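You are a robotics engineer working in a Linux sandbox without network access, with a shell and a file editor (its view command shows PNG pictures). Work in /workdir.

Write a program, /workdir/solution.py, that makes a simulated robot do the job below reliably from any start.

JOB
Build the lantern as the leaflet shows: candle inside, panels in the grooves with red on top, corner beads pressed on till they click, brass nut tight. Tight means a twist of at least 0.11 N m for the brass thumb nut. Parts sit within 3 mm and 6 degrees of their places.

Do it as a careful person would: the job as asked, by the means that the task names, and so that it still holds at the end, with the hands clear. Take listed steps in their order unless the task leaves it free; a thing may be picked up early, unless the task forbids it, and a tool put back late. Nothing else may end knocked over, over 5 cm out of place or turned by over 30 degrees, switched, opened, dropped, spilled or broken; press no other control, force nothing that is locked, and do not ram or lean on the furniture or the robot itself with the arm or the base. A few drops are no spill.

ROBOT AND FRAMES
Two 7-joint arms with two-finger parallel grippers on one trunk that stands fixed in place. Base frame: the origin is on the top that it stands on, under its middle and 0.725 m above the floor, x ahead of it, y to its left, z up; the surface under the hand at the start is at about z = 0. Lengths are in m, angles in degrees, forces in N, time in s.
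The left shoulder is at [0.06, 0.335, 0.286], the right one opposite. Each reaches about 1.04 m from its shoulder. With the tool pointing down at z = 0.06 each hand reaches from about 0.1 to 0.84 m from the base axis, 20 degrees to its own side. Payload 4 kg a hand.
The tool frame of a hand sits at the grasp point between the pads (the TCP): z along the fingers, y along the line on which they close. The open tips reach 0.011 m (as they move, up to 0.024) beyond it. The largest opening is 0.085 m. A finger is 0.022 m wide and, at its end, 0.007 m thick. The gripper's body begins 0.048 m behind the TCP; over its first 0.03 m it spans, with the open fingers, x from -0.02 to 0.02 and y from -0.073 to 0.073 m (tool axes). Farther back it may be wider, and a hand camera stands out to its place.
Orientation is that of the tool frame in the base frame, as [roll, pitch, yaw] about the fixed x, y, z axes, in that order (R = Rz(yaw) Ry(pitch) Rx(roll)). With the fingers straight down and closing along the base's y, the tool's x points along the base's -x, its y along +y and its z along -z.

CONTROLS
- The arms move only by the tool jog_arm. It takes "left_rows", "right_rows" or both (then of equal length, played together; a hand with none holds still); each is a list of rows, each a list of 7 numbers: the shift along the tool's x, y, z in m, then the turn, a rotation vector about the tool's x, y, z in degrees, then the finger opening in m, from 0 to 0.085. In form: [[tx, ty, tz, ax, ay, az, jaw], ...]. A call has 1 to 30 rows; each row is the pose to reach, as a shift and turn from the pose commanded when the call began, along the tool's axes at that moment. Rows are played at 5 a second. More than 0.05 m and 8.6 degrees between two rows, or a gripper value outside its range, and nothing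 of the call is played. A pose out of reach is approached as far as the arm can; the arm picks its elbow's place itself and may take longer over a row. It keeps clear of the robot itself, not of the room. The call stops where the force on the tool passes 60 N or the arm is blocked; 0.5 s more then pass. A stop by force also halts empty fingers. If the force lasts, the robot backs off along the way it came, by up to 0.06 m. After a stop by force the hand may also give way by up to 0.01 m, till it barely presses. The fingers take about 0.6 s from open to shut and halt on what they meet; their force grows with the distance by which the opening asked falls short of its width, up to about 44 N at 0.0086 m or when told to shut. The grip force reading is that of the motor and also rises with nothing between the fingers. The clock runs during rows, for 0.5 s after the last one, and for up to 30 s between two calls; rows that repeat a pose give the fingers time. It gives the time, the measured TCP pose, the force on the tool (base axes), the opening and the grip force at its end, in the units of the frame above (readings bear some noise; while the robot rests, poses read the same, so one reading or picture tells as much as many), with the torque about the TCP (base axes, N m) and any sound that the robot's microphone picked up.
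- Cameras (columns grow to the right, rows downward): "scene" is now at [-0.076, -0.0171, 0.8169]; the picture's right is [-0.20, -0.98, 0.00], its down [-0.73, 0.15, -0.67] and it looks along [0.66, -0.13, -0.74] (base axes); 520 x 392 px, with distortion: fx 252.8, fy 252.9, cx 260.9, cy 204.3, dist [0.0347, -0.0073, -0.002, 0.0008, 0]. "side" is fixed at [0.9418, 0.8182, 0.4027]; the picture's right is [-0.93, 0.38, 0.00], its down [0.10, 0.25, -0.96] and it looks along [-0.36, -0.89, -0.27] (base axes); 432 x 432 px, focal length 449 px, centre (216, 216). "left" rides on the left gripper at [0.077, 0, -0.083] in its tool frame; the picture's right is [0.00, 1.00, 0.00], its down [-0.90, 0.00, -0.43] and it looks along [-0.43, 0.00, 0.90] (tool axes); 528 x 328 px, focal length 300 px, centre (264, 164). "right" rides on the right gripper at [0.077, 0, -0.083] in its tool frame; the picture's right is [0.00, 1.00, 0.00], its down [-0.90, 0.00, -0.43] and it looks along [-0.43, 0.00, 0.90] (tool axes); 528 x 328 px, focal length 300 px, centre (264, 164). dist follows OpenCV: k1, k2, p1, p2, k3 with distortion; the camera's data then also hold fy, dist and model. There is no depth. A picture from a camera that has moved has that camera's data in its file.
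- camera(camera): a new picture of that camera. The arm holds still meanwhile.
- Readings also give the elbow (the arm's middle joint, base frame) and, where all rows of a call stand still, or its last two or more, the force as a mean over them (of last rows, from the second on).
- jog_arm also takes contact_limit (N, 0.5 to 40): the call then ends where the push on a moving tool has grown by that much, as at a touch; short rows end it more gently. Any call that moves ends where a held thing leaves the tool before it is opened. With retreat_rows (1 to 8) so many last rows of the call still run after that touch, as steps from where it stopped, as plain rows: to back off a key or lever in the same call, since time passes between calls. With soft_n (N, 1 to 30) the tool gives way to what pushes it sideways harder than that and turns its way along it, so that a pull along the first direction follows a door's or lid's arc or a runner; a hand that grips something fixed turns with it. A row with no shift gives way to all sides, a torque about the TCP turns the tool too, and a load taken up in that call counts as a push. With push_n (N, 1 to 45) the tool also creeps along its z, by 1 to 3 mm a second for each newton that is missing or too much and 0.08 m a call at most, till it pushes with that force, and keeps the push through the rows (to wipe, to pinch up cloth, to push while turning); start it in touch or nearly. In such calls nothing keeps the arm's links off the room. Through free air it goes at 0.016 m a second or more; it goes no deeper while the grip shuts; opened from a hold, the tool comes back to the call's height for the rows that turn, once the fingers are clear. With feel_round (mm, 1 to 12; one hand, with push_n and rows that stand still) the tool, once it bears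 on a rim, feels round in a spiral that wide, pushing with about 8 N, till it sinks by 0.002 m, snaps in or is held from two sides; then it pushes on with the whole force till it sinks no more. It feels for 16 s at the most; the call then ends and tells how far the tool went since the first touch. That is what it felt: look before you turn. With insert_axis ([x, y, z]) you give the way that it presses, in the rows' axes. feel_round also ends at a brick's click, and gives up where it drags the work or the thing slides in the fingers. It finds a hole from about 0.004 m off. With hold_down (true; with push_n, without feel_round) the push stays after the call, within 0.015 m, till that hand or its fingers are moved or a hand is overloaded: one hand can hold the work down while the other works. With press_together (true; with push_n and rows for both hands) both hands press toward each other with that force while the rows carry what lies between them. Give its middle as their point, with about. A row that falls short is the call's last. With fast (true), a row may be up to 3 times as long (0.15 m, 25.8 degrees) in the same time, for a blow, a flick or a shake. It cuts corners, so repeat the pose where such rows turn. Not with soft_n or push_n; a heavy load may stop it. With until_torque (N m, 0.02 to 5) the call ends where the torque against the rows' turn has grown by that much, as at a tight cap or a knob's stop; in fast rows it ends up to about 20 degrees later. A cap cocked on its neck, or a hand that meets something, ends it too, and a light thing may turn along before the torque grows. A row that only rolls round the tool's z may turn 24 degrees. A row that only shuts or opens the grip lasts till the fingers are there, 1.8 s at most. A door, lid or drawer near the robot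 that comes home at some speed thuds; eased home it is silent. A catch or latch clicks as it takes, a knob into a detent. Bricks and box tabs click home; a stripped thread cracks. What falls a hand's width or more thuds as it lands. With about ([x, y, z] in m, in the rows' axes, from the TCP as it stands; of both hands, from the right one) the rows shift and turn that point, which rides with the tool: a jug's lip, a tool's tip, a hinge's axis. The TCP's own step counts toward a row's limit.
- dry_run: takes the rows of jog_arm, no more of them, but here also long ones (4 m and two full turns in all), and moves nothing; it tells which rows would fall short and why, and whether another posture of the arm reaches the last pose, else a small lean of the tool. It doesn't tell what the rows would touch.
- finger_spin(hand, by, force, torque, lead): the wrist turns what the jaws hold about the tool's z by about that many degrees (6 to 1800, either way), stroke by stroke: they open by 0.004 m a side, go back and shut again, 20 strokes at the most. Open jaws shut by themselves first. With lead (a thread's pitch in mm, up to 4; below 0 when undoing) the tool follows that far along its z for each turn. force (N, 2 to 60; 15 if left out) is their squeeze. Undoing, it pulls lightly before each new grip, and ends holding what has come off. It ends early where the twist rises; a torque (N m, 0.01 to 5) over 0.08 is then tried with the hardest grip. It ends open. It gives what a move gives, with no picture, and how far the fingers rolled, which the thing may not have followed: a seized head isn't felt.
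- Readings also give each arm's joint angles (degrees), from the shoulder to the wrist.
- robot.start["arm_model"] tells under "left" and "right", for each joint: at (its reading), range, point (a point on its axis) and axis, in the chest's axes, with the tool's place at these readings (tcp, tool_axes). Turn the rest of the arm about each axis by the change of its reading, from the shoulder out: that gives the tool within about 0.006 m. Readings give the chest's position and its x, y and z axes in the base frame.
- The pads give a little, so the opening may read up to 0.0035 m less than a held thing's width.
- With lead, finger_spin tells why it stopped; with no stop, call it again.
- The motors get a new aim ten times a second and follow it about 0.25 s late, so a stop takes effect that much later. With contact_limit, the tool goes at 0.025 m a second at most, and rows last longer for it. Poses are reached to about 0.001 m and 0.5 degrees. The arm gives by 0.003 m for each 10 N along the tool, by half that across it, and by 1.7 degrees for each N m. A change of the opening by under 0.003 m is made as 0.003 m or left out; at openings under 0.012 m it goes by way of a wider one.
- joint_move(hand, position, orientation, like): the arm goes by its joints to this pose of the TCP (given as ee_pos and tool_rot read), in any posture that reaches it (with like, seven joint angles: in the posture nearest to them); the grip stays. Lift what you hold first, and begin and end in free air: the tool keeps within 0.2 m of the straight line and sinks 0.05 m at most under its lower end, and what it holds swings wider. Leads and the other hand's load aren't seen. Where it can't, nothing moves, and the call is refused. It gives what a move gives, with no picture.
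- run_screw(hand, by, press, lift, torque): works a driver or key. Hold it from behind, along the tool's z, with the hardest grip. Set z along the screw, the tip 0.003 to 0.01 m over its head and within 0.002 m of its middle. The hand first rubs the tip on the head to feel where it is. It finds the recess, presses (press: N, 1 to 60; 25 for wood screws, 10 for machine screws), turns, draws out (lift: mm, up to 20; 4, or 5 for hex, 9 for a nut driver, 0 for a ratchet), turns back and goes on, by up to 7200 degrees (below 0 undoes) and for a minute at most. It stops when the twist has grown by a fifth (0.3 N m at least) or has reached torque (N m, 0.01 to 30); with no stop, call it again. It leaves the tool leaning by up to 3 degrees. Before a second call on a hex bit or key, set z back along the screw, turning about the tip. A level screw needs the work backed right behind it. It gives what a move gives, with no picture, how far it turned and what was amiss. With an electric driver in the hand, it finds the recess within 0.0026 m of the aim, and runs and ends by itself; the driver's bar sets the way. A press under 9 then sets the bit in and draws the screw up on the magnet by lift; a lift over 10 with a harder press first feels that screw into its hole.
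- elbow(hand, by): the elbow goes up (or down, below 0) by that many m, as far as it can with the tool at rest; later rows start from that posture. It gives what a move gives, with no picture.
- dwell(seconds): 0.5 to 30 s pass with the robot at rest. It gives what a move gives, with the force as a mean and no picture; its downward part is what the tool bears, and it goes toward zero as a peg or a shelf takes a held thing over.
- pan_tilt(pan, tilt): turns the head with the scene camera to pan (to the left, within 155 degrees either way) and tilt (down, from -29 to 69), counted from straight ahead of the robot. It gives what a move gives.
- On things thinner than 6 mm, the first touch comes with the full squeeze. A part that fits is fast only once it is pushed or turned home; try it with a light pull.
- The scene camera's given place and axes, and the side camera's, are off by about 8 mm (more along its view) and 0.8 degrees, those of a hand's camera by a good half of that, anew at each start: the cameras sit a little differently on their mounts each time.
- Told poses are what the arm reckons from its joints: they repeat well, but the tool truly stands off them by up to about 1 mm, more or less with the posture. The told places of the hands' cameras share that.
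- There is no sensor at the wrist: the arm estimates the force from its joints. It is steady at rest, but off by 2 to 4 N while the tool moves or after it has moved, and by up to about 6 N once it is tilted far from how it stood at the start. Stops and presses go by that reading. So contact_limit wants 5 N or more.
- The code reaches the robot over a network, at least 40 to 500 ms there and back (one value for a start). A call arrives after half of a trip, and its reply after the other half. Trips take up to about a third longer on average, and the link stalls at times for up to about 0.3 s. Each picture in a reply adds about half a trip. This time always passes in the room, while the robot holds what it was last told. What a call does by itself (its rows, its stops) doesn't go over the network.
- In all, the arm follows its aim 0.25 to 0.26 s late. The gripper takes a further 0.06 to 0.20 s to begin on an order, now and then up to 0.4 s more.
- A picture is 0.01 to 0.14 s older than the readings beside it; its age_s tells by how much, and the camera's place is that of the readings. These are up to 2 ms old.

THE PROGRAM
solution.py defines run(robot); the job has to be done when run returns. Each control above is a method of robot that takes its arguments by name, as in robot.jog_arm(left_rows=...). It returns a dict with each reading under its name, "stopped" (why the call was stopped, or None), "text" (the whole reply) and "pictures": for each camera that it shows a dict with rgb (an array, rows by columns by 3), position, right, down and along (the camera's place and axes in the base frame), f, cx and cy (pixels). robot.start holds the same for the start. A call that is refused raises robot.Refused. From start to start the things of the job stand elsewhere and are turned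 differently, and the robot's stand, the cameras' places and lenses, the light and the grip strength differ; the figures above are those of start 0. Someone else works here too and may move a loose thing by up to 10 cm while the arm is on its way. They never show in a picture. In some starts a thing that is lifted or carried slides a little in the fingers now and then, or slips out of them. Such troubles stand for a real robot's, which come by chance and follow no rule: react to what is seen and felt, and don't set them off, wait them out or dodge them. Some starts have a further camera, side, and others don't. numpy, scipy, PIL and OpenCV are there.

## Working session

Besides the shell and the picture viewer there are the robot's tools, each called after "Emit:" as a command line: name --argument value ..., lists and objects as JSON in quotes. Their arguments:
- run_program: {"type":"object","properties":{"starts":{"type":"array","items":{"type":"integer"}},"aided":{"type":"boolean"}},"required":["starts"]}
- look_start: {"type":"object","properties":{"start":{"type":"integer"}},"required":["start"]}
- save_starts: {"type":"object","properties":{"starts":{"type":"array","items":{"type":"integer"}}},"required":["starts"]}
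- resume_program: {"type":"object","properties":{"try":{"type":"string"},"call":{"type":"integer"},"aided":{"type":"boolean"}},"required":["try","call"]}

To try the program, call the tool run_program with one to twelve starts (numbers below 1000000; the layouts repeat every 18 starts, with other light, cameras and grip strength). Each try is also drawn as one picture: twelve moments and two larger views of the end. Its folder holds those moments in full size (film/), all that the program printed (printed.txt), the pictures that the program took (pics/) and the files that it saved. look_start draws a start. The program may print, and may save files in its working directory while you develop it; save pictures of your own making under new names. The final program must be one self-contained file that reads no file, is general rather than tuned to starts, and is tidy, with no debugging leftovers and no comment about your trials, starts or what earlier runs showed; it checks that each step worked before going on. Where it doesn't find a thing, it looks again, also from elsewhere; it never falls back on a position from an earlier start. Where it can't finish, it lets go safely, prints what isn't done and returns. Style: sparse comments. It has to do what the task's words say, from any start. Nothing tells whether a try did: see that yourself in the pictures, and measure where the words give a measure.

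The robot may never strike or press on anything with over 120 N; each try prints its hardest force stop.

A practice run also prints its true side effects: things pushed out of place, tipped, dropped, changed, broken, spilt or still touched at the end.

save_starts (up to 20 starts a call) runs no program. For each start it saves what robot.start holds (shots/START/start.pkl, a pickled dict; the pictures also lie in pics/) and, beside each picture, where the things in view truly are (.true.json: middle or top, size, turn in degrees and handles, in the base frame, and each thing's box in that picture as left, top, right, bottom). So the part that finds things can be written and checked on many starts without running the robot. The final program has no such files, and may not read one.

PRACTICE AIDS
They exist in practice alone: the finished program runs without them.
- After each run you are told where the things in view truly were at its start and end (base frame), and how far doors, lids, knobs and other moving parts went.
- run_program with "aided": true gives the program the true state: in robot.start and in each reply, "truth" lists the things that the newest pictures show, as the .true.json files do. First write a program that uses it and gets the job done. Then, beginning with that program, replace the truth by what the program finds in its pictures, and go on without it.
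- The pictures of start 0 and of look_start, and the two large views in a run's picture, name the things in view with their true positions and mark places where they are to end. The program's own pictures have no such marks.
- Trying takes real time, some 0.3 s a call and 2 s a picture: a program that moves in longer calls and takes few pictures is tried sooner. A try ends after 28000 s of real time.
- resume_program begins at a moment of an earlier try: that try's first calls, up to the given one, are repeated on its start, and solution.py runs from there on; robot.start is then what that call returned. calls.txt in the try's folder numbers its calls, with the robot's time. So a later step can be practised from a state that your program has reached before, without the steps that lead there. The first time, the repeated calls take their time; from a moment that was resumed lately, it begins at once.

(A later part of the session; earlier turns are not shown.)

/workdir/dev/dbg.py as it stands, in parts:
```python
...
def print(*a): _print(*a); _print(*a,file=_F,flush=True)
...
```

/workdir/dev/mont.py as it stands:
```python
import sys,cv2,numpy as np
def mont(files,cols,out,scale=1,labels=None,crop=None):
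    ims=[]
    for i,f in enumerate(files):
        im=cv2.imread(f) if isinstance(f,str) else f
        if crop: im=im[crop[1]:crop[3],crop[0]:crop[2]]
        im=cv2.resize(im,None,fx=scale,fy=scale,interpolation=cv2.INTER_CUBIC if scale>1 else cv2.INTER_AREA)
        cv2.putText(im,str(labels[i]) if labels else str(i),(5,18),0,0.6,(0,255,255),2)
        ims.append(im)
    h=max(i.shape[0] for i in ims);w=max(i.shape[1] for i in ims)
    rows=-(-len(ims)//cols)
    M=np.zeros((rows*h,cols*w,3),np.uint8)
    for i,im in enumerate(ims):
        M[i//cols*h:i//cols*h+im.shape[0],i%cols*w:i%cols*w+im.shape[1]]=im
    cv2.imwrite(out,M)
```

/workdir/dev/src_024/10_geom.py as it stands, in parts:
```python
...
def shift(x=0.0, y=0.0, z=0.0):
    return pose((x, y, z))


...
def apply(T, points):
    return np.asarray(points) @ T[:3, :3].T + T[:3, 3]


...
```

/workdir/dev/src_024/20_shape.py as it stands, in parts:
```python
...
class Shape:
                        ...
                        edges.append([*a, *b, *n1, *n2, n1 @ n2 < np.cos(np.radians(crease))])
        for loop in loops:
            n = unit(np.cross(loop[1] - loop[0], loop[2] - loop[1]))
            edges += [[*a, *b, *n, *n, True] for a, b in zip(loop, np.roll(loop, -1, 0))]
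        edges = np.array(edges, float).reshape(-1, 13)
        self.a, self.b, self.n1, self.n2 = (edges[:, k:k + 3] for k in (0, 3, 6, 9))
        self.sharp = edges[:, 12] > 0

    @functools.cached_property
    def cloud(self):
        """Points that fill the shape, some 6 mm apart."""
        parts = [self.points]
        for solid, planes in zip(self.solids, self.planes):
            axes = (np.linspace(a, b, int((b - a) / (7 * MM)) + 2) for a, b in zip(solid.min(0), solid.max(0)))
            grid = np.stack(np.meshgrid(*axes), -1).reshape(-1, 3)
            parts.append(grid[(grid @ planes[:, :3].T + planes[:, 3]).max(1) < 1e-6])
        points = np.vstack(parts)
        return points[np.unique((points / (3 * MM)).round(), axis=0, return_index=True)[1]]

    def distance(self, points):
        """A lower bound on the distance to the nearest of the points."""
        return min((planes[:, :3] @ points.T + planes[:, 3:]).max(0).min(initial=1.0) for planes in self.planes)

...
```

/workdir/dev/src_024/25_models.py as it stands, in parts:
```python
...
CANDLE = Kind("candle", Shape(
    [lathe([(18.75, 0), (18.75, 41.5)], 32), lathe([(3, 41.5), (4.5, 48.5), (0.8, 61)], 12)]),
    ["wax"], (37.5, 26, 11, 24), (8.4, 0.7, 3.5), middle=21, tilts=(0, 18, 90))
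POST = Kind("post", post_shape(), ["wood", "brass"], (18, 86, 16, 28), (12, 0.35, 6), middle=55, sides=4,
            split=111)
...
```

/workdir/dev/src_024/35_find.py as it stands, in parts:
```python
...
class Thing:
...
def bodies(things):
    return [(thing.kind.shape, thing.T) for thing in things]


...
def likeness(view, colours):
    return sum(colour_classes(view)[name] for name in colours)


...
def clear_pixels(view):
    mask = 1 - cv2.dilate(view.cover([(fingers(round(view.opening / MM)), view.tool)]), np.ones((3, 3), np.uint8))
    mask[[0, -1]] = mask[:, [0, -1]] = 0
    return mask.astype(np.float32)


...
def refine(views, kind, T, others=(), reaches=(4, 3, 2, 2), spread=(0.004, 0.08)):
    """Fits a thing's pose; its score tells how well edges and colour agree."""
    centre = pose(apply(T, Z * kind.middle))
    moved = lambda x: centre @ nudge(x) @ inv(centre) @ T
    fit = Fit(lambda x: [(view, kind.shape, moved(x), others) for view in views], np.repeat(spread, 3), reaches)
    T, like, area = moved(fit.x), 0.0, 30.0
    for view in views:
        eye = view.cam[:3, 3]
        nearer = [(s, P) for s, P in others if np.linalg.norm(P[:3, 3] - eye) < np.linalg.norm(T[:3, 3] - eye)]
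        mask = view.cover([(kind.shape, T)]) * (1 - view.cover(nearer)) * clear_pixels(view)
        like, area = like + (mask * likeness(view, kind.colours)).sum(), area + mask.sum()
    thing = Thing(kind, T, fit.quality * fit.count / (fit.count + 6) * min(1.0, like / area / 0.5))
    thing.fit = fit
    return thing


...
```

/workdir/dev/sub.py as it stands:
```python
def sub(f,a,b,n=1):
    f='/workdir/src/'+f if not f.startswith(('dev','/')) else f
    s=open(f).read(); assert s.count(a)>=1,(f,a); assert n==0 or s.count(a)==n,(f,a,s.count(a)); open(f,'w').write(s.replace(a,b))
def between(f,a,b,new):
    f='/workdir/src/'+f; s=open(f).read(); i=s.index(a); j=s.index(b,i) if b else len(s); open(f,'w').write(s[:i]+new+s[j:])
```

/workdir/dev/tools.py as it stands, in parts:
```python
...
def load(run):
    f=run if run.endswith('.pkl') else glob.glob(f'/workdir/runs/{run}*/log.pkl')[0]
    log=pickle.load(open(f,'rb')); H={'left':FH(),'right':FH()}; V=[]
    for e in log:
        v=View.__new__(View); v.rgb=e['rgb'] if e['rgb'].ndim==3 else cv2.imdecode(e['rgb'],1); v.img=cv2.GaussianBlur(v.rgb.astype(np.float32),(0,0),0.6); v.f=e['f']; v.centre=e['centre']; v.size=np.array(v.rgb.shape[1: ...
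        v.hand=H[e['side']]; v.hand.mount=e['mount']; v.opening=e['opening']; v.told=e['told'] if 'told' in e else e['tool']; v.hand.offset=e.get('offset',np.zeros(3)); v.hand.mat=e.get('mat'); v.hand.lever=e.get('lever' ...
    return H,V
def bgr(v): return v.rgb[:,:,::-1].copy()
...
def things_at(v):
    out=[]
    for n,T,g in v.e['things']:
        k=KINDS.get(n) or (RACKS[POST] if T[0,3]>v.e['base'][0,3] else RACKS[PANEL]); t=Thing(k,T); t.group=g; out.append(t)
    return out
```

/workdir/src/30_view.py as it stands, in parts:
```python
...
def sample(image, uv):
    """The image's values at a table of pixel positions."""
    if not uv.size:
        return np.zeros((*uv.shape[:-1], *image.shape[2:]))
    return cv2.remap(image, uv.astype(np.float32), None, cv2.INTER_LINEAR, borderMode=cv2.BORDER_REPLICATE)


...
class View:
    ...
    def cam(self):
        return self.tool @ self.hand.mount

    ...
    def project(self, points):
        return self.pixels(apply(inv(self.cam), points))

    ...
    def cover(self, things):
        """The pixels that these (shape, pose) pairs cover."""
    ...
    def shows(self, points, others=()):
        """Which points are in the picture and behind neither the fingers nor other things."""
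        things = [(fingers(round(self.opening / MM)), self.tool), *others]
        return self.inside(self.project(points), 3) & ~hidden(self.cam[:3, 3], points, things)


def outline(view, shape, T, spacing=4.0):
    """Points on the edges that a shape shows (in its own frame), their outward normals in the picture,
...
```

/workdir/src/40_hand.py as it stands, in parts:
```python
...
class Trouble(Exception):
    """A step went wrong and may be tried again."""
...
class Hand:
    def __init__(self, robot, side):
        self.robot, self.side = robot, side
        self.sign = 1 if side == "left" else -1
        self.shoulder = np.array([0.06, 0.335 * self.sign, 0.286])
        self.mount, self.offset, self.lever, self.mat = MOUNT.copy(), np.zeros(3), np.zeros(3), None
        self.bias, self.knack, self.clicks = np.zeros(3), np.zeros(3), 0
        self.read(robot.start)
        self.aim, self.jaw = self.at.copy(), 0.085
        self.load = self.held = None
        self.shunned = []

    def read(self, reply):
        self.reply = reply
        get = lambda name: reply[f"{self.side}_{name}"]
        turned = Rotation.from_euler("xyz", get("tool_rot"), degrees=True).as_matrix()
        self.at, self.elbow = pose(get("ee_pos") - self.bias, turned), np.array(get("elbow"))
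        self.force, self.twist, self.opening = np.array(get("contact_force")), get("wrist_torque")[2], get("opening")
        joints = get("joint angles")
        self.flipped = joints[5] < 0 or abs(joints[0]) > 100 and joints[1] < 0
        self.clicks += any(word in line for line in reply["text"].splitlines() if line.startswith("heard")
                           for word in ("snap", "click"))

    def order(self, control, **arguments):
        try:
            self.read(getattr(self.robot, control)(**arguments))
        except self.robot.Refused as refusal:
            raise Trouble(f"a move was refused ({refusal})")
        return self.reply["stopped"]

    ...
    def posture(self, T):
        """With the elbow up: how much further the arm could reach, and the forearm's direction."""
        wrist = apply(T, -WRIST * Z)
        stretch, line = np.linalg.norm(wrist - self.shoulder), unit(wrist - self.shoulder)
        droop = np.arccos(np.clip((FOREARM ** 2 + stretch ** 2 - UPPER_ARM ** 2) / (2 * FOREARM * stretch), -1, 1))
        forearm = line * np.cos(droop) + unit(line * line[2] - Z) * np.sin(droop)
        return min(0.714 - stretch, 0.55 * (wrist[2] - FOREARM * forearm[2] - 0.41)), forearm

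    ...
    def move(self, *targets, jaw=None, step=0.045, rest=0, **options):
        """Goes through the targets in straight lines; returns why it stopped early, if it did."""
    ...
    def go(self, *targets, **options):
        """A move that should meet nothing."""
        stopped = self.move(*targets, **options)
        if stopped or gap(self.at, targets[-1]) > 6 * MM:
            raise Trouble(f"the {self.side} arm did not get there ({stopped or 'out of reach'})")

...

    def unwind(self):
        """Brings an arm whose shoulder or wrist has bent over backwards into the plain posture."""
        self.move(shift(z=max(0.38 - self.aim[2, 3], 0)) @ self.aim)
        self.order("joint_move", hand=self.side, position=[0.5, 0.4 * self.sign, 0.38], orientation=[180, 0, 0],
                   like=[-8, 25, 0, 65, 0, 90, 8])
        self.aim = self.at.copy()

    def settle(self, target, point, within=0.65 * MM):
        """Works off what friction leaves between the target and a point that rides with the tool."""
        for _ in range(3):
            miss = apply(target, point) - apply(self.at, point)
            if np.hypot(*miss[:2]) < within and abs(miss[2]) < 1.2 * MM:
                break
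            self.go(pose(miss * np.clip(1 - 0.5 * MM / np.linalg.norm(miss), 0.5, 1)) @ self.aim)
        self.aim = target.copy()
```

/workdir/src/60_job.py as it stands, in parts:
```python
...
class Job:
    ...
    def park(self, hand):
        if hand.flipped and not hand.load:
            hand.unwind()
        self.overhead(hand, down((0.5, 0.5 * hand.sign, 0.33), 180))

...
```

```bash
cd /workdir/dev && grep -n "seen candle" ../runs/024_start79/trace.txt; python3 - <<'E'
from tools import *
import glob
np.set_printoptions(precision=2,suppress=True)
# colour statistics of every kind in views where it is known
rows={}
for f in sorted(glob.glob('../runs/02[14]*/log.pkl')):
    H,V=load(f)
    if len(V)<40: continue
    out=[]
    for i,v in enumerate(V):
        if not v.e['things'] or v.e['held']: continue
        ts=things_at(v)
        for t in ts:
            if t.kind is CANDLE and i<40:
                m=v.cover([(CANDLE.shape,t.T)]); m=cv2.erode(m,np.ones((5,5),np.uint8))*clear_pixels(v)>0
                if m.sum()>400:
                    c=np.log((v.img[m]+6)/(v.hand.mat+6)); 
                    out.append(f"{i}:{np.median(c[:,1]):.2f},{np.median(c[:,0]-c[:,1]):.2f},{np.median(c[:,2]-c[:,1]):.2f}/{likeness(v,['wax'])[m].mean():.2f}")
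    print(f[8:19],V[0].hand.mat.round(),V[15].hand.mat.round(),' '.join(out[:9]))
E
```

```text
38:#57 v21 seen candle 0.87 [586.4 224.3  30.5] 0.0 [0.94, 0.92]
40:#59 v22 seen candle 0.8 [586.6 224.3  30.4] 0.0 [0.91, 0.89, 0.71]
56:#74 v25 seen candle 0.18 [542.1  11.3  22.3] 91.316 [0.26, 0.21]
69:#88 v30 seen candle 0.0 [550.7  14.3  45.2] 0.0 [0.76, 0.73]
81:#101 v35 seen candle 0.0 [550.6  14.2  45.2] 0.0 [0.71, 0.71]
95:#116 v40 seen candle 0.26 [543.5  20.4  21. ] 89.712 [0.21, 0.36]
107:#129 v45 seen candle 0.68 [551.4  14.2  45.6] 1.991 [0.67, 0.77]
021_start54 [175. 151. 119.] [172. 152. 121.] 20:0.20,-0.05,0.09/0.79 21:0.32,-0.06,0.11/0.90 22:0.23,-0.05,0.10/0.87 24:0.18,-0.05,0.10/0.85 25:0.17,-0.04,0.09/0.74 30:0.13,-0.04,0.09/0.82 31:0.07,0.00,0.05/0.49 37:0.20,-0.04,0.09/0.87 38:0.21,-0.04,0.09/0.82
021_start55 [166. 143. 111.] [166. 145. 116.] 32:0.32,-0.07,0.11/0.91 33:0.32,-0.07,0.11/0.92 34:0.33,-0.07,0.11/0.93 36:0.34,-0.07,0.11/0.92 37:0.28,-0.02,0.06/0.67 38:0.07,-0.04,0.09/0.63
021_start56 [156. 140. 115.] [166. 145. 110.] 26:0.23,-0.04,0.13/0.89 27:0.18,-0.04,0.13/0.82 28:0.23,-0.04,0.13/0.87 30:0.17,-0.05,0.14/0.85 31:0.16,-0.03,0.13/0.79 32:-0.28,-0.06,0.14/0.19 36:0.21,-0.04,0.13/0.85 37:0.05,-0.01,0.10/0.53
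021_start57 [162. 154. 131.] [170. 143. 111.] 20:0.25,-0.05,0.10/0.90 21:-0.22,0.12,-0.19/0.37 22:0.21,-0.06,0.11/0.88 24:0.16,-0.05,0.10/0.88 25:0.15,-0.04,0.09/0.75 31:0.10,0.00,0.04/0.48 32:0.19,-0.04,0.09/0.84 38:0.25,-0.04,0.08/0.85 39:0.00,0.02,0.01/0.42
021_start58 [166. 151. 124.] [185. 149. 115.] 20:0.02,-0.04,0.07/0.72 21:0.13,-0.05,0.08/0.87 22:-0.09,-0.09,0.12/0.61 26:0.19,-0.04,0.09/0.87 27:0.10,-0.04,0.08/0.80 28:0.13,-0.04,0.09/0.86 30:0.30,-0.05,0.09/0.89 31:0.25,-0.04,0.07/0.78 36:0.18,-0.01,0.05/0.53
021_start62 [166. 148. 119.] [155. 124.  91.] 23:0.07,-0.02,0.07/0.74 30:0.08,-0.03,0.10/0.84 31:0.16,-0.03,0.10/0.79 32:0.10,-0.04,0.10/0.77 34:0.19,-0.05,0.11/0.88 35:0.16,-0.04,0.10/0.78
021_start64 [172. 144. 113.] [166. 147. 117.] 22:0.10,-0.06,0.09/0.81 26:0.19,-0.04,0.08/0.83 27:0.28,-0.05,0.08/0.89 28:0.24,-0.05,0.08/0.89 30:0.09,-0.05,0.08/0.81 31:0.20,-0.04,0.07/0.79 32:-0.11,-0.04,0.08/0.51 36:0.13,-0.04,0.08/0.83 37:-0.02,0.01,0.02/0.43
024_start79 [188. 161. 129.] [190. 166. 134.] 20:0.06,-0.01,0.06/0.52 21:0.11,-0.03,0.07/0.73 22:0.06,-0.03,0.08/0.77 24:0.25,-0.04,0.08/0.88 25:0.23,-0.04,0.07/0.75 26:0.24,-0.04,0.07/0.78 27:0.33,-0.05,0.06/0.80 28:0.33,-0.06,0.08/0.88 29:0.27,-0.04,0.08/0.88
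024_start83 [181. 161. 132.] [171. 150. 120.] 20:-0.07,-0.02,0.06/0.46 21:0.06,-0.03,0.07/0.77 22:0.03,-0.03,0.07/0.73 24:0.26,-0.04,0.07/0.88 25:0.30,-0.03,0.06/0.73 30:0.14,-0.03,0.06/0.79 31:0.05,0.01,0.01/0.42 36:0.04,0.00,0.02/0.44 37:0.22,-0.03,0.06/0.82
024_start84 [162. 140. 112.] [175. 154. 120.] 20:0.29,-0.07,0.14/0.82 21:0.22,-0.08,0.15/0.90 22:0.19,-0.08,0.15/0.89 24:0.03,-0.05,0.12/0.76 25:0.14,-0.04,0.11/0.79 30:0.06,-0.01,0.08/0.52 31:0.13,-0.05,0.12/0.78 36:0.14,-0.04,0.11/0.71 37:0.20,-0.04,0.11/0.84
024_start86 [181. 164. 134.] [160. 144. 115.] 26:0.31,-0.08,0.14/0.88 27:0.40,-0.08,0.15/0.83 28:0.31,-0.09,0.15/0.90 30:0.22,-0.05,0.10/0.84 31:0.27,-0.05,0.10/0.86 36:0.20,-0.04,0.10/0.86 37:0.05,0.03,0.01/0.44
024_start88 [154. 136. 112.] [170. 150. 124.] 20:0.36,-0.04,0.08/0.89 21:0.16,-0.04,0.07/0.74 22:0.12,-0.05,0.08/0.77 26:0.19,-0.04,0.08/0.84 27:0.21,-0.04,0.07/0.86 28:0.27,-0.04,0.08/0.89 30:0.23,-0.04,0.08/0.86 31:0.23,-0.04,0.07/0.80 36:0.03,0.01,0.02/0.44
```

```bash
cd /workdir/dev && python3 - <<'E'
from sub import *
sub('20_shape.py','''    def distance(self, points):''','''    @functools.cached_property
    def specks(self):
        """A sample of points well within the outline."""
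        return self.centre + 0.85 * (np.random.default_rng(0).permutation(self.cloud)[:70] - self.centre)

    def distance(self, points):''')
between('35_find.py','    T, like, area = moved(fit.x)','    thing.fit = fit','''    specks = apply(moved(fit.x), kind.shape.specks)
    like = np.hstack([sample(likeness(view, kind.colours), view.project(specks[view.shows(specks, others)])[None])
                      for view in views])
    thing = Thing(kind, moved(fit.x), fit.quality * fit.count / (fit.count + 6) * min(1.0, 2 * like.sum() / (like.size + 4)))
''')
E
python3 - <<'E'
from tools import *
import glob,collections
res=collections.defaultdict(list)
for f in sorted(glob.glob('../runs/024*/log.pkl')):
    H,V=load(f)
    for i,v in enumerate(V):
        if not v.e['things'] or v.e['held'] or i%2: continue
        ts=things_at(v)
        for t in ts:
            if not t.kind.colours: continue
            others=bodies([o for o in ts if o is not t]); kind,T=t.kind,t.T
            if np.linalg.norm(v.project(t.middle)-v.centre)>90: continue
            eye=v.cam[:3,3]
            nearer=[(s,P) for s,P in others if np.linalg.norm(P[:3,3]-eye)<np.linalg.norm(T[:3,3]-eye)]
            mask=v.cover([(kind.shape,T)])*(1-v.cover(nearer))*clear_pixels(v)
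            old=(mask*likeness(v,kind.colours)).sum()/(30+mask.sum())
            sp=apply(T,kind.shape.specks); like=sample(likeness(v,kind.colours),v.project(sp[v.shows(sp,others)])[None])
            if like.size>25: res[kind.name,t.group].append((old,like.sum()/(like.size+4)))
for k,r in sorted(res.items()):
    r=np.array(r); print(k,len(r),np.percentile(r[:,0],[2,10,50]),np.percentile(r[:,1],[2,10,50]))
E
```

```text
('base', 'fixed') 25 [0.47 0.63 0.79] [0.46 0.58 0.78]
('bead', 'loose') 64 [0.69 0.77 0.85] [0.8  0.88 0.92]
('bead', 'placed') 14 [0.39 0.43 0.73] [0.84 0.86 0.9 ]
('candle', 'loose') 25 [0.52 0.68 0.78] [0.58 0.7  0.75]
('candle', 'placed') 18 [0.   0.   0.58] [0.   0.   0.57]
('nut', 'loose') 21 [0.75 0.78 0.8 ] [0.79 0.81 0.87]
('panel', 'loose') 67 [0.73 0.8  0.86] [0.75 0.78 0.85]
('panel', 'placed') 7 [0.85 0.85 0.91] [0.75 0.76 0.82]
('post', 'loose') 89 [0.41 0.5  0.71] [0.27 0.39 0.68]
('post', 'placed') 30 [0.38 0.41 0.6 ] [0.17 0.19 0.49]
('roof', 'loose') 15 [0.89 0.92 0.94] [0.86 0.88 0.9 ]
('roof', 'placed') 5 [0.94 0.94 0.94] [0.87 0.87 0.89]
('top frame', 'loose') 13 [0.71 0.72 0.78] [0.59 0.59 0.65]
('top frame', 'placed') 2 [0.73 0.73 0.75] [0.63 0.64 0.68]
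```

```bash
cd /workdir/dev && python3 - <<'E'
from tools import *
import glob,collections
ims=[]
for f in sorted(glob.glob('../runs/024*/log.pkl')):
    H,V=load(f)
    for i,v in enumerate(V):
        if not v.e['things'] or v.e['held'] or i%2: continue
        ts=things_at(v)
        for t in ts:
            if t.kind is not POST: continue
            others=bodies([o for o in ts if o is not t]); kind,T=t.kind,t.T
            if np.linalg.norm(v.project(t.middle)-v.centre)>90: continue
            sp=apply(T,kind.shape.specks); uv=v.project(sp[v.shows(sp,others)]); like=sample(likeness(v,kind.colours),uv[None])
            if like.size>25 and like.sum()/(like.size+4)<0.3 and len(ims)<6:
                im=cv2.resize(bgr(v),None,fx=2,fy=2); L=cv2.resize((likeness(v,kind.colours)*255).astype(np.uint8),None,fx=2,fy=2)
                for q in uv: cv2.circle(im,tuple((q*2).astype(int)),1,(0,255,0),-1)
                c=(uv.mean(0)*2).astype(int); s=np.s_[max(c[1]-170,0):max(c[1]-170,0)+340,c[0]-110:c[0]+110]
                ims.append(cv2.resize(np.hstack([im[s],cv2.cvtColor(L[s],cv2.COLOR_GRAY2BGR)]),(440,340))); print(f,i,t.group,like.mean())
while len(ims)<6: ims.append(ims[0]*0)
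cv2.imwrite('v/a.png',np.vstack([np.hstack(ims[:3]),np.hstack(ims[3:])]))
E
```

```text
../runs/024_start79/log.pkl 58 loose 0.29398096
../runs/024_start79/log.pkl 80 placed 0.27578026
../runs/024_start79/log.pkl 90 placed 0.19373678
../runs/024_start83/log.pkl 46 loose 0.07474048
../runs/024_start83/log.pkl 76 placed 0.22042134
../runs/024_start84/log.pkl 64 placed 0.2125469
```

View /workdir/dev/v/a.png

```text
The path /workdir/dev/v/a.png does not exist. Please provide a valid path.
```

```bash
cd /workdir/dev && cat vw.py; ls -d ../v v 2>&1; grep -n "imwrite\|def mont" -A3 mont.py | head -20
```

```text
from tools import *
H,V=load(sys.argv[1]); ks=list(map(int,sys.argv[2:]))
mont([bgr(V[k]) for k in ks],3,'/workdir/v/a.png',1,ks)
ls: cannot access 'v': No such file or directory
../v
2:def mont(files,cols,out,scale=1,labels=None,crop=None):
3-    ims=[]
4-    for i,f in enumerate(files):
5-        im=cv2.imread(f) if isinstance(f,str) else f
--
15:    cv2.imwrite(out,M)
```

```bash
cd /workdir/dev && ln -s ../v v && cat > t1.py <<'E'
from tools import *
import glob,collections
ims=[]
for f in sorted(glob.glob('../runs/024*/log.pkl')):
    H,V=load(f)
    for i,v in enumerate(V):
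        if not v.e['things'] or v.e['held'] or i%2: continue
        ts=things_at(v)
        for t in ts:
            if t.kind is not POST: continue
            others=bodies([o for o in ts if o is not t]); kind,T=t.kind,t.T
            if np.linalg.norm(v.project(t.middle)-v.centre)>90: continue
            sp=apply(T,kind.shape.specks); uv=v.project(sp[v.shows(sp,others)]); like=sample(likeness(v,kind.colours),uv[None])
            if like.size>25 and like.sum()/(like.size+4)<0.3 and len(ims)<6:
                im=cv2.resize(bgr(v),None,fx=2,fy=2); L=cv2.resize((likeness(v,kind.colours)*255).astype(np.uint8),None,fx=2,fy=2)
                for q in uv: cv2.circle(im,tuple((q*2).astype(int)),1,(0,255,0),-1)
                c=(uv.mean(0)*2).astype(int); s=np.s_[max(c[1]-170,0):max(c[1]-170,0)+340,c[0]-110:c[0]+110]
                ims.append(cv2.resize(np.hstack([im[s],cv2.cvtColor(L[s],cv2.COLOR_GRAY2BGR)]),(440,340))); print(f,i,t.group,like.mean())
while len(ims)<6: ims.append(ims[0]*0)
cv2.imwrite('v/a.png',np.vstack([np.hstack(ims[:3]),np.hstack(ims[3:])]))
E
python3 t1.py >/dev/null
```

```text
(no output)
```

View /workdir/v/a.png

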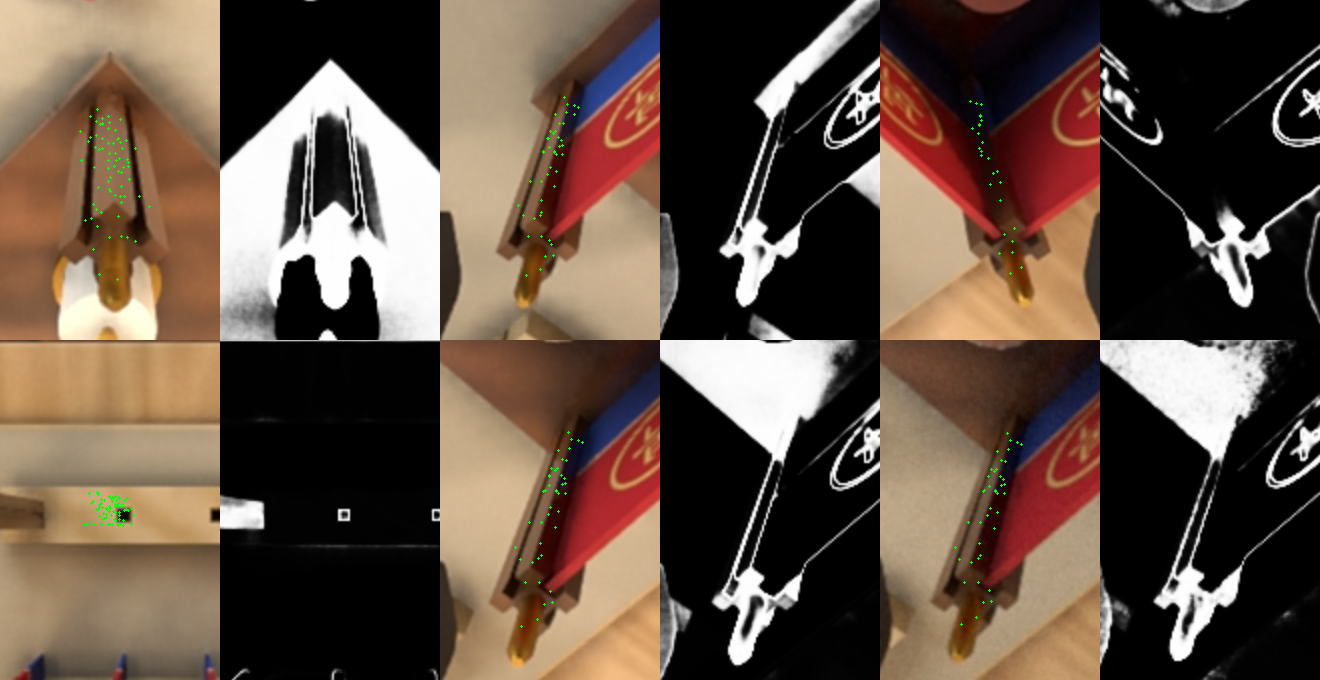

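```bash
cd /workdir/dev && cp src_024/20_shape.py src_024/35_find.py ../src/ && python3 - <<'E'
from sub import *
between('35_find.py','    T, like, area = moved(fit.x)','    thing = Thing(kind, T, fit.quality','''    T, like, area = moved(fit.x), 0.0, 30.0
    bulks = [apply(P, shape.cloud.mean(0)) for shape, P in others]
    for view in views:
        eye = view.cam[:3, 3]
        nearer = [other for other, bulk in zip(others, bulks)
                  if bulk[2] > T[2, 3] and np.linalg.norm(bulk - eye) < np.linalg.norm(centre[:3, 3] - eye)]
        mask = view.cover([(kind.shape, T)]) * (1 - view.cover(nearer)) * clear_pixels(view)
        like, area = like + (mask * likeness(view, kind.colours)).sum(), area + mask.sum()
''')
E
python3 - <<'E'
from tools import *
import glob,collections
res=collections.defaultdict(list)
for f in sorted(glob.glob('../runs/024*/log.pkl')):
    H,V=load(f)
    for i,v in enumerate(V):
        if not v.e['things'] or v.e['held']: continue
        ts=things_at(v)
        for t in ts:
            if not t.kind.colours: continue
            others=bodies([o for o in ts if o is not t]); kind,T=t.kind,t.T
            if np.linalg.norm(v.project(t.middle)-v.centre)>90: continue
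            eye=v.cam[:3,3]; r=[]
            bulks = [apply(P, shape.cloud.mean(0)) for shape, P in others]
            for nearer in ([(s,P) for s,P in others if np.linalg.norm(P[:3,3]-eye)<np.linalg.norm(T[:3,3]-eye)],[o for o,b in zip(others,bulks) if b[2]>T[2,3] and np.linalg.norm(b-eye)<np.linalg.norm(t.middle-eye)]):
                mask=v.cover([(kind.shape,T)])*(1-v.cover(nearer))*clear_pixels(v)
                r.append((mask*likeness(v,kind.colours)).sum()/(30+mask.sum()))
            if v.shows(apply(T,kind.shape.cloud),others).mean()>0.3: res[kind.name,t.group].append(r)
for k,r in sorted(res.items()):
    r=np.array(r); print(k,len(r),np.percentile(r[:,0],[0,2,10,50]),np.percentile(r[:,1],[0,2,10,50]))
E
```

```text
('base', 'fixed') 63 [0.3  0.35 0.42 0.76] [0.39 0.45 0.53 0.85]
('bead', 'loose') 131 [0.   0.68 0.79 0.85] [0.   0.68 0.79 0.85]
('bead', 'placed') 27 [0.38 0.39 0.42 0.73] [0.81 0.83 0.86 0.88]
('candle', 'loose') 45 [0.44 0.59 0.69 0.77] [0.44 0.59 0.69 0.77]
('candle', 'placed') 37 [0.   0.   0.   0.43] [0.   0.   0.   0.43]
('nut', 'loose') 43 [0.74 0.74 0.76 0.8 ] [0.74 0.74 0.76 0.8 ]
('panel', 'loose') 132 [0.56 0.73 0.79 0.86] [0.59 0.74 0.8  0.86]
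('panel', 'placed') 16 [0.83 0.83 0.85 0.88] [0.83 0.83 0.85 0.88]
('post', 'loose') 153 [0.05 0.43 0.53 0.7 ] [0.05 0.43 0.53 0.71]
('post', 'placed') 60 [0.38 0.39 0.44 0.63] [0.39 0.39 0.44 0.63]
('roof', 'loose') 31 [0.87 0.87 0.92 0.94] [0.87 0.87 0.92 0.94]
('roof', 'placed') 10 [0.93 0.93 0.94 0.94] [0.93 0.93 0.94 0.94]
('top frame', 'loose') 29 [0.28 0.42 0.72 0.77] [0.28 0.42 0.72 0.77]
('top frame', 'placed') 24 [0.63 0.67 0.74 0.8 ] [0.62 0.67 0.74 0.8 ]
```

```bash
cd /workdir/dev && python3 - <<'E'
from sub import *
sub('40_hand.py','''        joints = get("joint angles")
        self.flipped = joints[5] < 0 or abs(joints[0]) > 100 and joints[1] < 0
''','''        self.joints = get("joint angles")
''')
between('40_hand.py','    def unwind(self):','    def settle(','''    def unwind(self):
        """Brings an empty arm that fell short, or is bent over backwards, into the plain posture."""
        if not self.load and (self.fell_short or self.joints[5] < 0 or abs(self.joints[0]) > 100 and self.joints[1] < 0):
            self.move(shift(z=max(0.38 - self.aim[2, 3], 0)) @ self.aim)
            self.fell_short = False
            self.order("joint_move", hand=self.side, position=[0.5, 0.4 * self.sign, 0.38], orientation=[180, 0, 0],
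                       like=[-8, 25, 0, 65, 0, 90, 8])
            self.aim = self.at.copy()

''')
sub('40_hand.py','''        self.shunned = []
''','''        self.shunned, self.fell_short = [], False
''')
sub('40_hand.py','''            raise Trouble(f"the {self.side} arm did not get there''','''            self.fell_short = not stopped
            raise Trouble(f"the {self.side} arm did not get there''')
sub('60_job.py','''        if hand.flipped and not hand.load:
            hand.unwind()
''','''        hand.unwind()
''',2)
E
grep -h "did not get there" ../runs/02*/trace.txt ../runs/01[5-9]*/trace.txt | sort | uniq -c; python3 - <<'E'
from tools import *
H,V=load('024_start84')
for i,v in enumerate(V):
    if v.e['things'] and (v.e['held'] and v.e['held'][0]=='panel' or sum(g=='placed' for n,T,g in v.e['things']) in (7,8)): print(i,v.side,v.e['call'],v.e['at'][:3,3],v.e['held'] and v.e['held'][0])
E
```

```text
      2 the left arm did not get there (out of reach)
      1 the right arm did not get there (out of reach)
     10 the right arm did not get there (out of reach); trying again
      1 the right arm did not get there (stopped in row 1 (right hand): the arm was blocked (upper arm on something outside); the commanded pose is now the measured one); trying again
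      1 the right arm did not get there (stopped in row 11 (right hand): the arm was blocked (upper arm on something outside); the commanded pose is now the measured one); trying again
      1 the right arm did not get there (stopped in row 13 (right hand): the arm was blocked (upper arm on something outside); the commanded pose is now the measured one); trying again
      2 the right arm did not get there (stopped in row 2 (right hand): the arm was blocked (upper arm on something outside); the commanded pose is now the measured one); trying again
      4 the right arm did not get there (stopped in row 3 (right hand): the arm was blocked (upper arm on something outside); the commanded pose is now the measured one); trying again
60 left 239 [0.49 0.23 0.15] None
61 left 242 [0.49 0.22 0.15] None
62 left 244 [0.5  0.22 0.15] None
63 left 262 [ 0.5  -0.09  0.19] None
64 left 265 [ 0.5  -0.09  0.19] None
65 left 267 [0.49 0.29 0.15] None
66 left 270 [0.49 0.28 0.16] None
67 left 272 [0.5  0.28 0.16] None
68 left 290 [ 0.55 -0.03  0.19] None
69 left 293 [ 0.55 -0.03  0.19] None
```

```bash
cd /workdir/dev && python3 - <<'E'
from tools import *
H,V=load('024_start84')
mont([cv2.resize(bgr(V[k]),None,fx=1.4,fy=1.4,interpolation=cv2.INTER_CUBIC) for k in (65,66,67,10)],2,'v/a.png',1,[65,66,67,10])
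E
python3 - <<'E'
import json
for t in json.load(open('/workdir/shots/100/pics/000_scene.true.json')): print(t) if not isinstance(t,str) else print(t)
E
cat /workdir/shots/100/pics/000_scene.true.json | head -c 1500
```

```text
time_s
things
{"time_s": 0.0, "things": [{"name": "battery candle", "centre": [0.656, -0.103, 0.04], "size": [0.038, 0.038, 0.061], "yaw": 113.0, "tilt": 0, "foot_top_z": [0.009, 0.07], "box": [286, 185, 295, 198]}, {"name": "grooved post", "centre": [0.635, 0.205, 0.083], "size": [0.018, 0.018, 0.144], "yaw": 90.0, "tilt": 0, "foot_top_z": [0.011, 0.155], "box": [215, 184, 222, 197]}, {"name": "grooved post", "centre": [0.635, 0.265, 0.083], "size": [0.018, 0.018, 0.144], "yaw": 90.0, "tilt": 0, "foot_top_z": [0.011, 0.155]}, {"name": "grooved post", "centre": [0.635, 0.325, 0.083], "size": [0.018, 0.018, 0.144], "yaw": 90.0, "tilt": 0, "foot_top_z": [0.011, 0.155], "box": [187, 183, 194, 197]}, {"name": "grooved post", "centre": [0.635, 0.385, 0.083], "size": [0.018, 0.018, 0.144], "yaw": 90.0, "tilt": 0, "foot_top_z": [0.011, 0.155], "box": [168, 172, 180, 197]}, {"name": "red and blue panel", "centre": [0.495, 0.214, 0.063], "size": [0.093, 0.003, 0.108], "yaw": 180.0, "tilt": 1, "foot_top_z": [0.009, 0.117], "box": [206, 197, 214, 233]}, {"name": "red and blue panel", "centre": [0.495, 0.27, 0.063], "size": [0.093, 0.003, 0.108], "yaw": 180.0, "tilt": 1, "foot_top_z": [0.009, 0.117], "box": [190, 199, 201, 233]}, {"name": "red and blue panel", "centre": [0.495, 0.326, 0.063], "size": [0.093, 0.003, 0.108], "yaw": 180.0, "tilt": 1, "foot_top_z": [0.009, 0.117], "box": [175, 197, 188, 233]}, {"name": "red and blue panel", "centre": [0.495, 0.382, 0.063], "size": [0.093, 0.003, 0.108], "
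```

View /workdir/v/a.png

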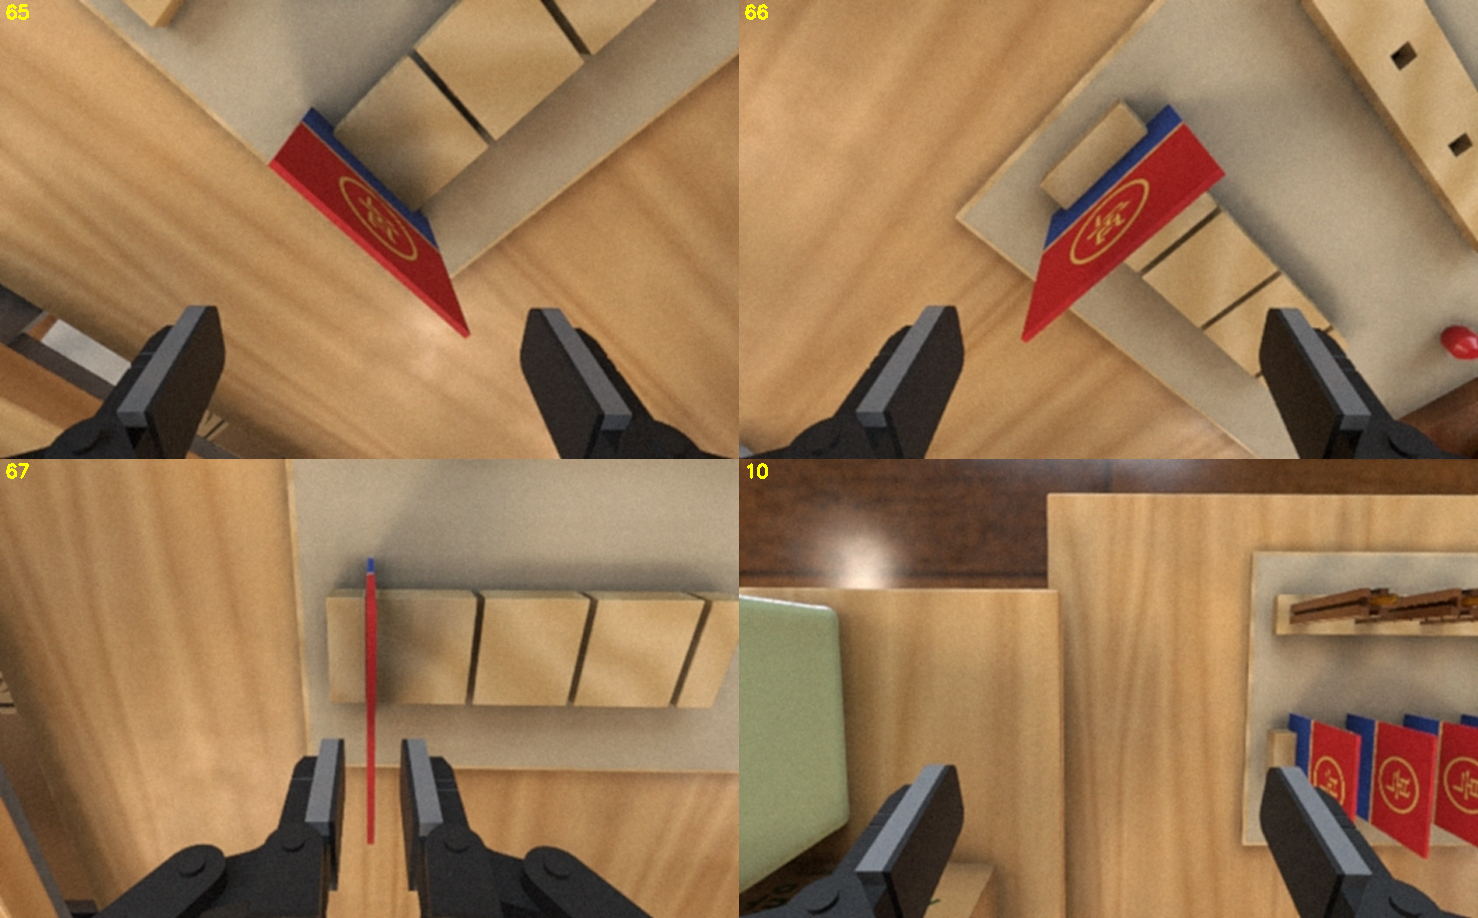

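```bash
cd /workdir/dev && python3 - <<'E'
from tools import *
import pickle
ims=[]
for k in (100,101,102,103,104,105,106,107,108,109,110,111):
    s=pickle.load(open(f'../shots/{k}/start.pkl','rb')); p=s['pictures']['scene']
    R=np.c_[p['right'],p['down'],p['along']]; pos=np.array(p['position'])
    im=cv2.resize(p['rgb'][:,:,::-1],None,fx=2,fy=2)
    def pr(P):
        l=(np.array(P)-pos)@R; return tuple(((l[:2]/l[2]*p['f']+[p['cx'],p['cy']])*2).astype(int))
    for x in (.2,.3,.4):
        for y in np.arange(-.5,.31,.1): cv2.circle(im,pr((x,y,0)),3,(0,255,0) if abs(y)>.01 else (255,0,0),-1)
    ims.append(im[300:660,330:830])
mont(ims,3,'v/a.png',1,list(range(100,112)))
E
```

```text
(no output)
```

View /workdir/v/a.png

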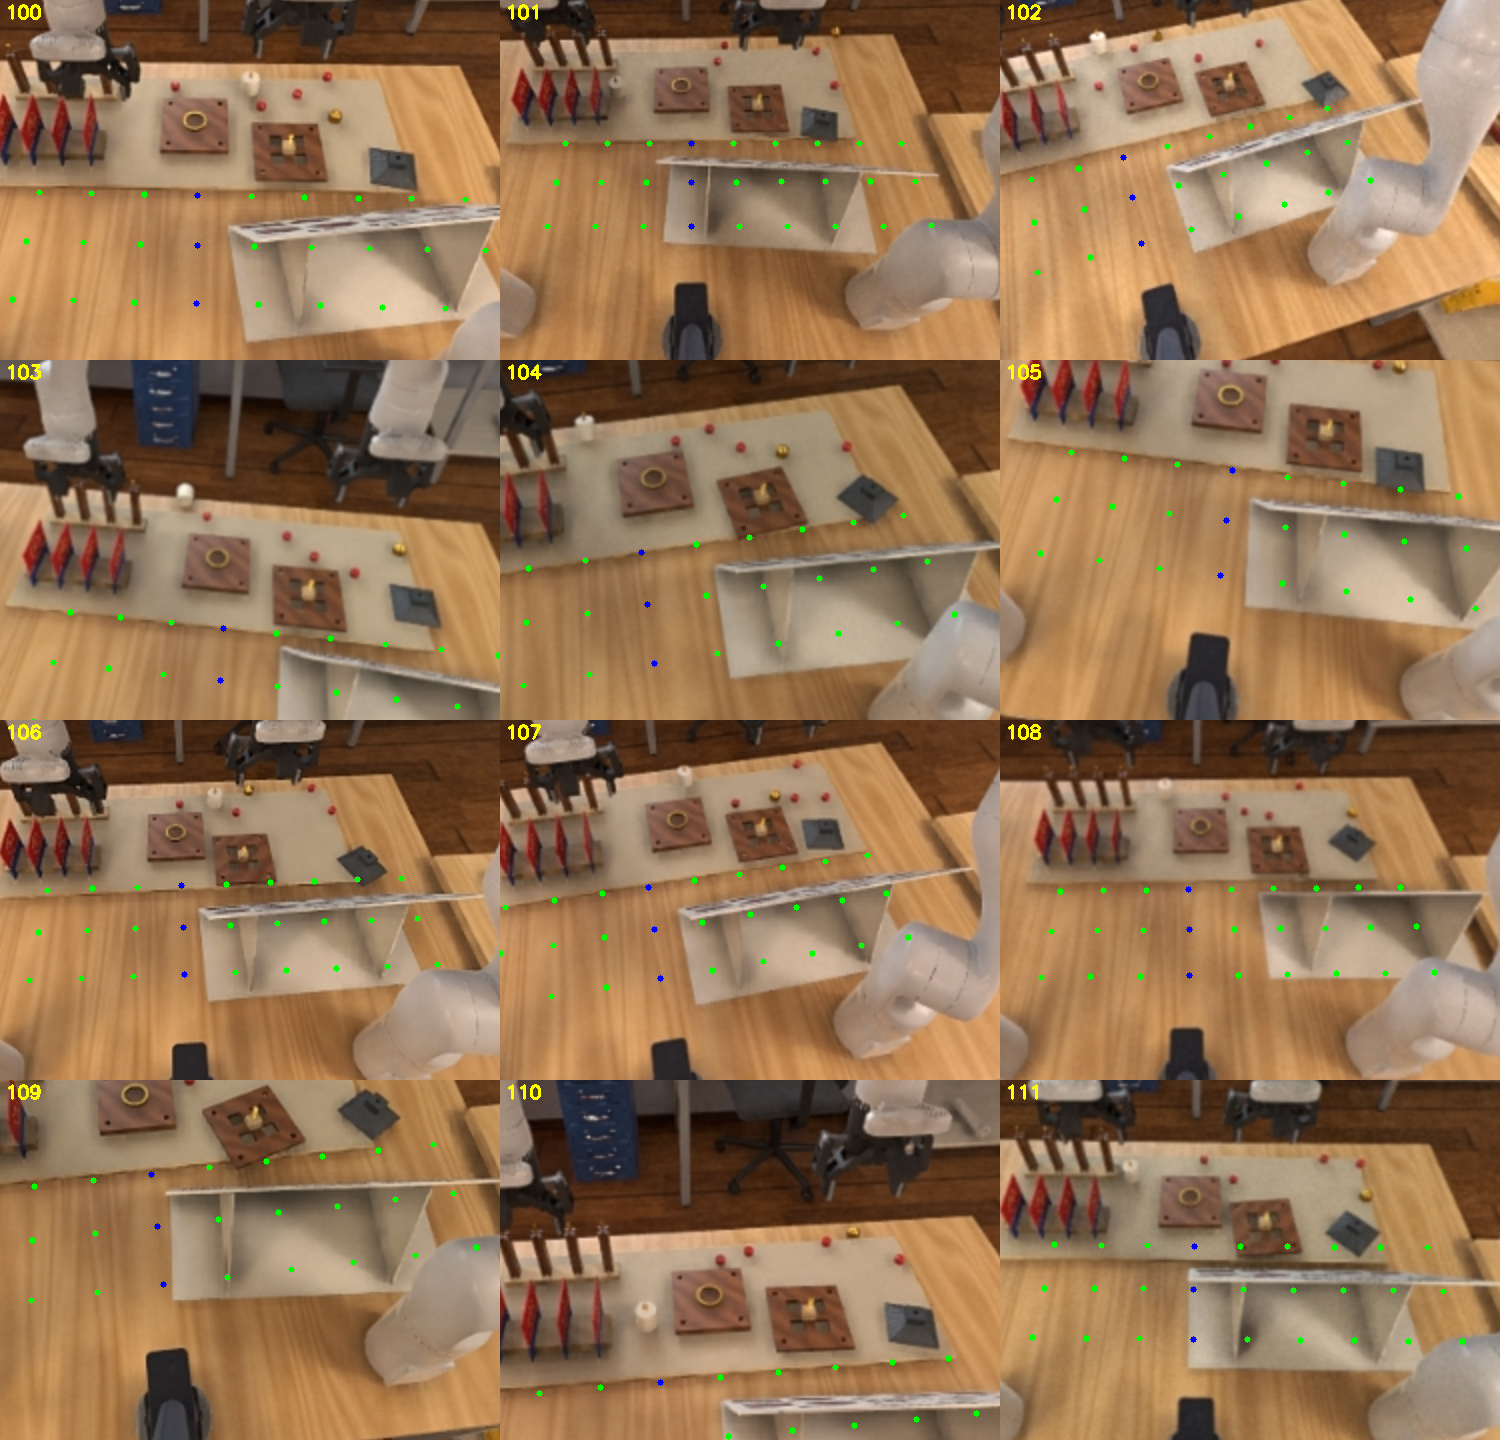

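```bash
cd /workdir/dev && python3 - <<'E'
from tools import *
import pickle,json
ims=[];lab=[]
for k in [*range(18),*range(100,118)]:
    s=pickle.load(open(f'../shots/{k}/start.pkl','rb')); p=s['pictures']['scene']
    th=json.load(open(f'../shots/{k}/pics/000_scene.true.json'))['things']
    pn=[t['centre'] for t in th if 'panel' in t['name']]
    if not pn: continue
    by=min(c[1] for c in pn)-0.199; bx=pn[0][0]+0.055
    R=np.c_[p['right'],p['down'],p['along']]; pos=np.array(p['position'])
    g=np.stack(np.meshgrid(np.linspace(.3,-.3,240)+by,np.linspace(0,-.45,180)+bx),-1); P=np.dstack([g[...,1],g[...,0],0*g[...,0]])
    l=(P-pos)@R; uv=l[...,:2]/l[...,2:]*p['f']+[p['cx'],p['cy']]
    im=sample(p['rgb'][:,:,::-1].copy(),uv); im[:,120]=(255,0,0); im[::3,100]=(0,255,0); im[::3,80]=(0,255,0)
    ims.append(im); lab.append(f"{k} {bx:.2f} {by:.3f}")
mont(ims,6,'v/a.png',1,lab)
E
```

```text
(no output)
```

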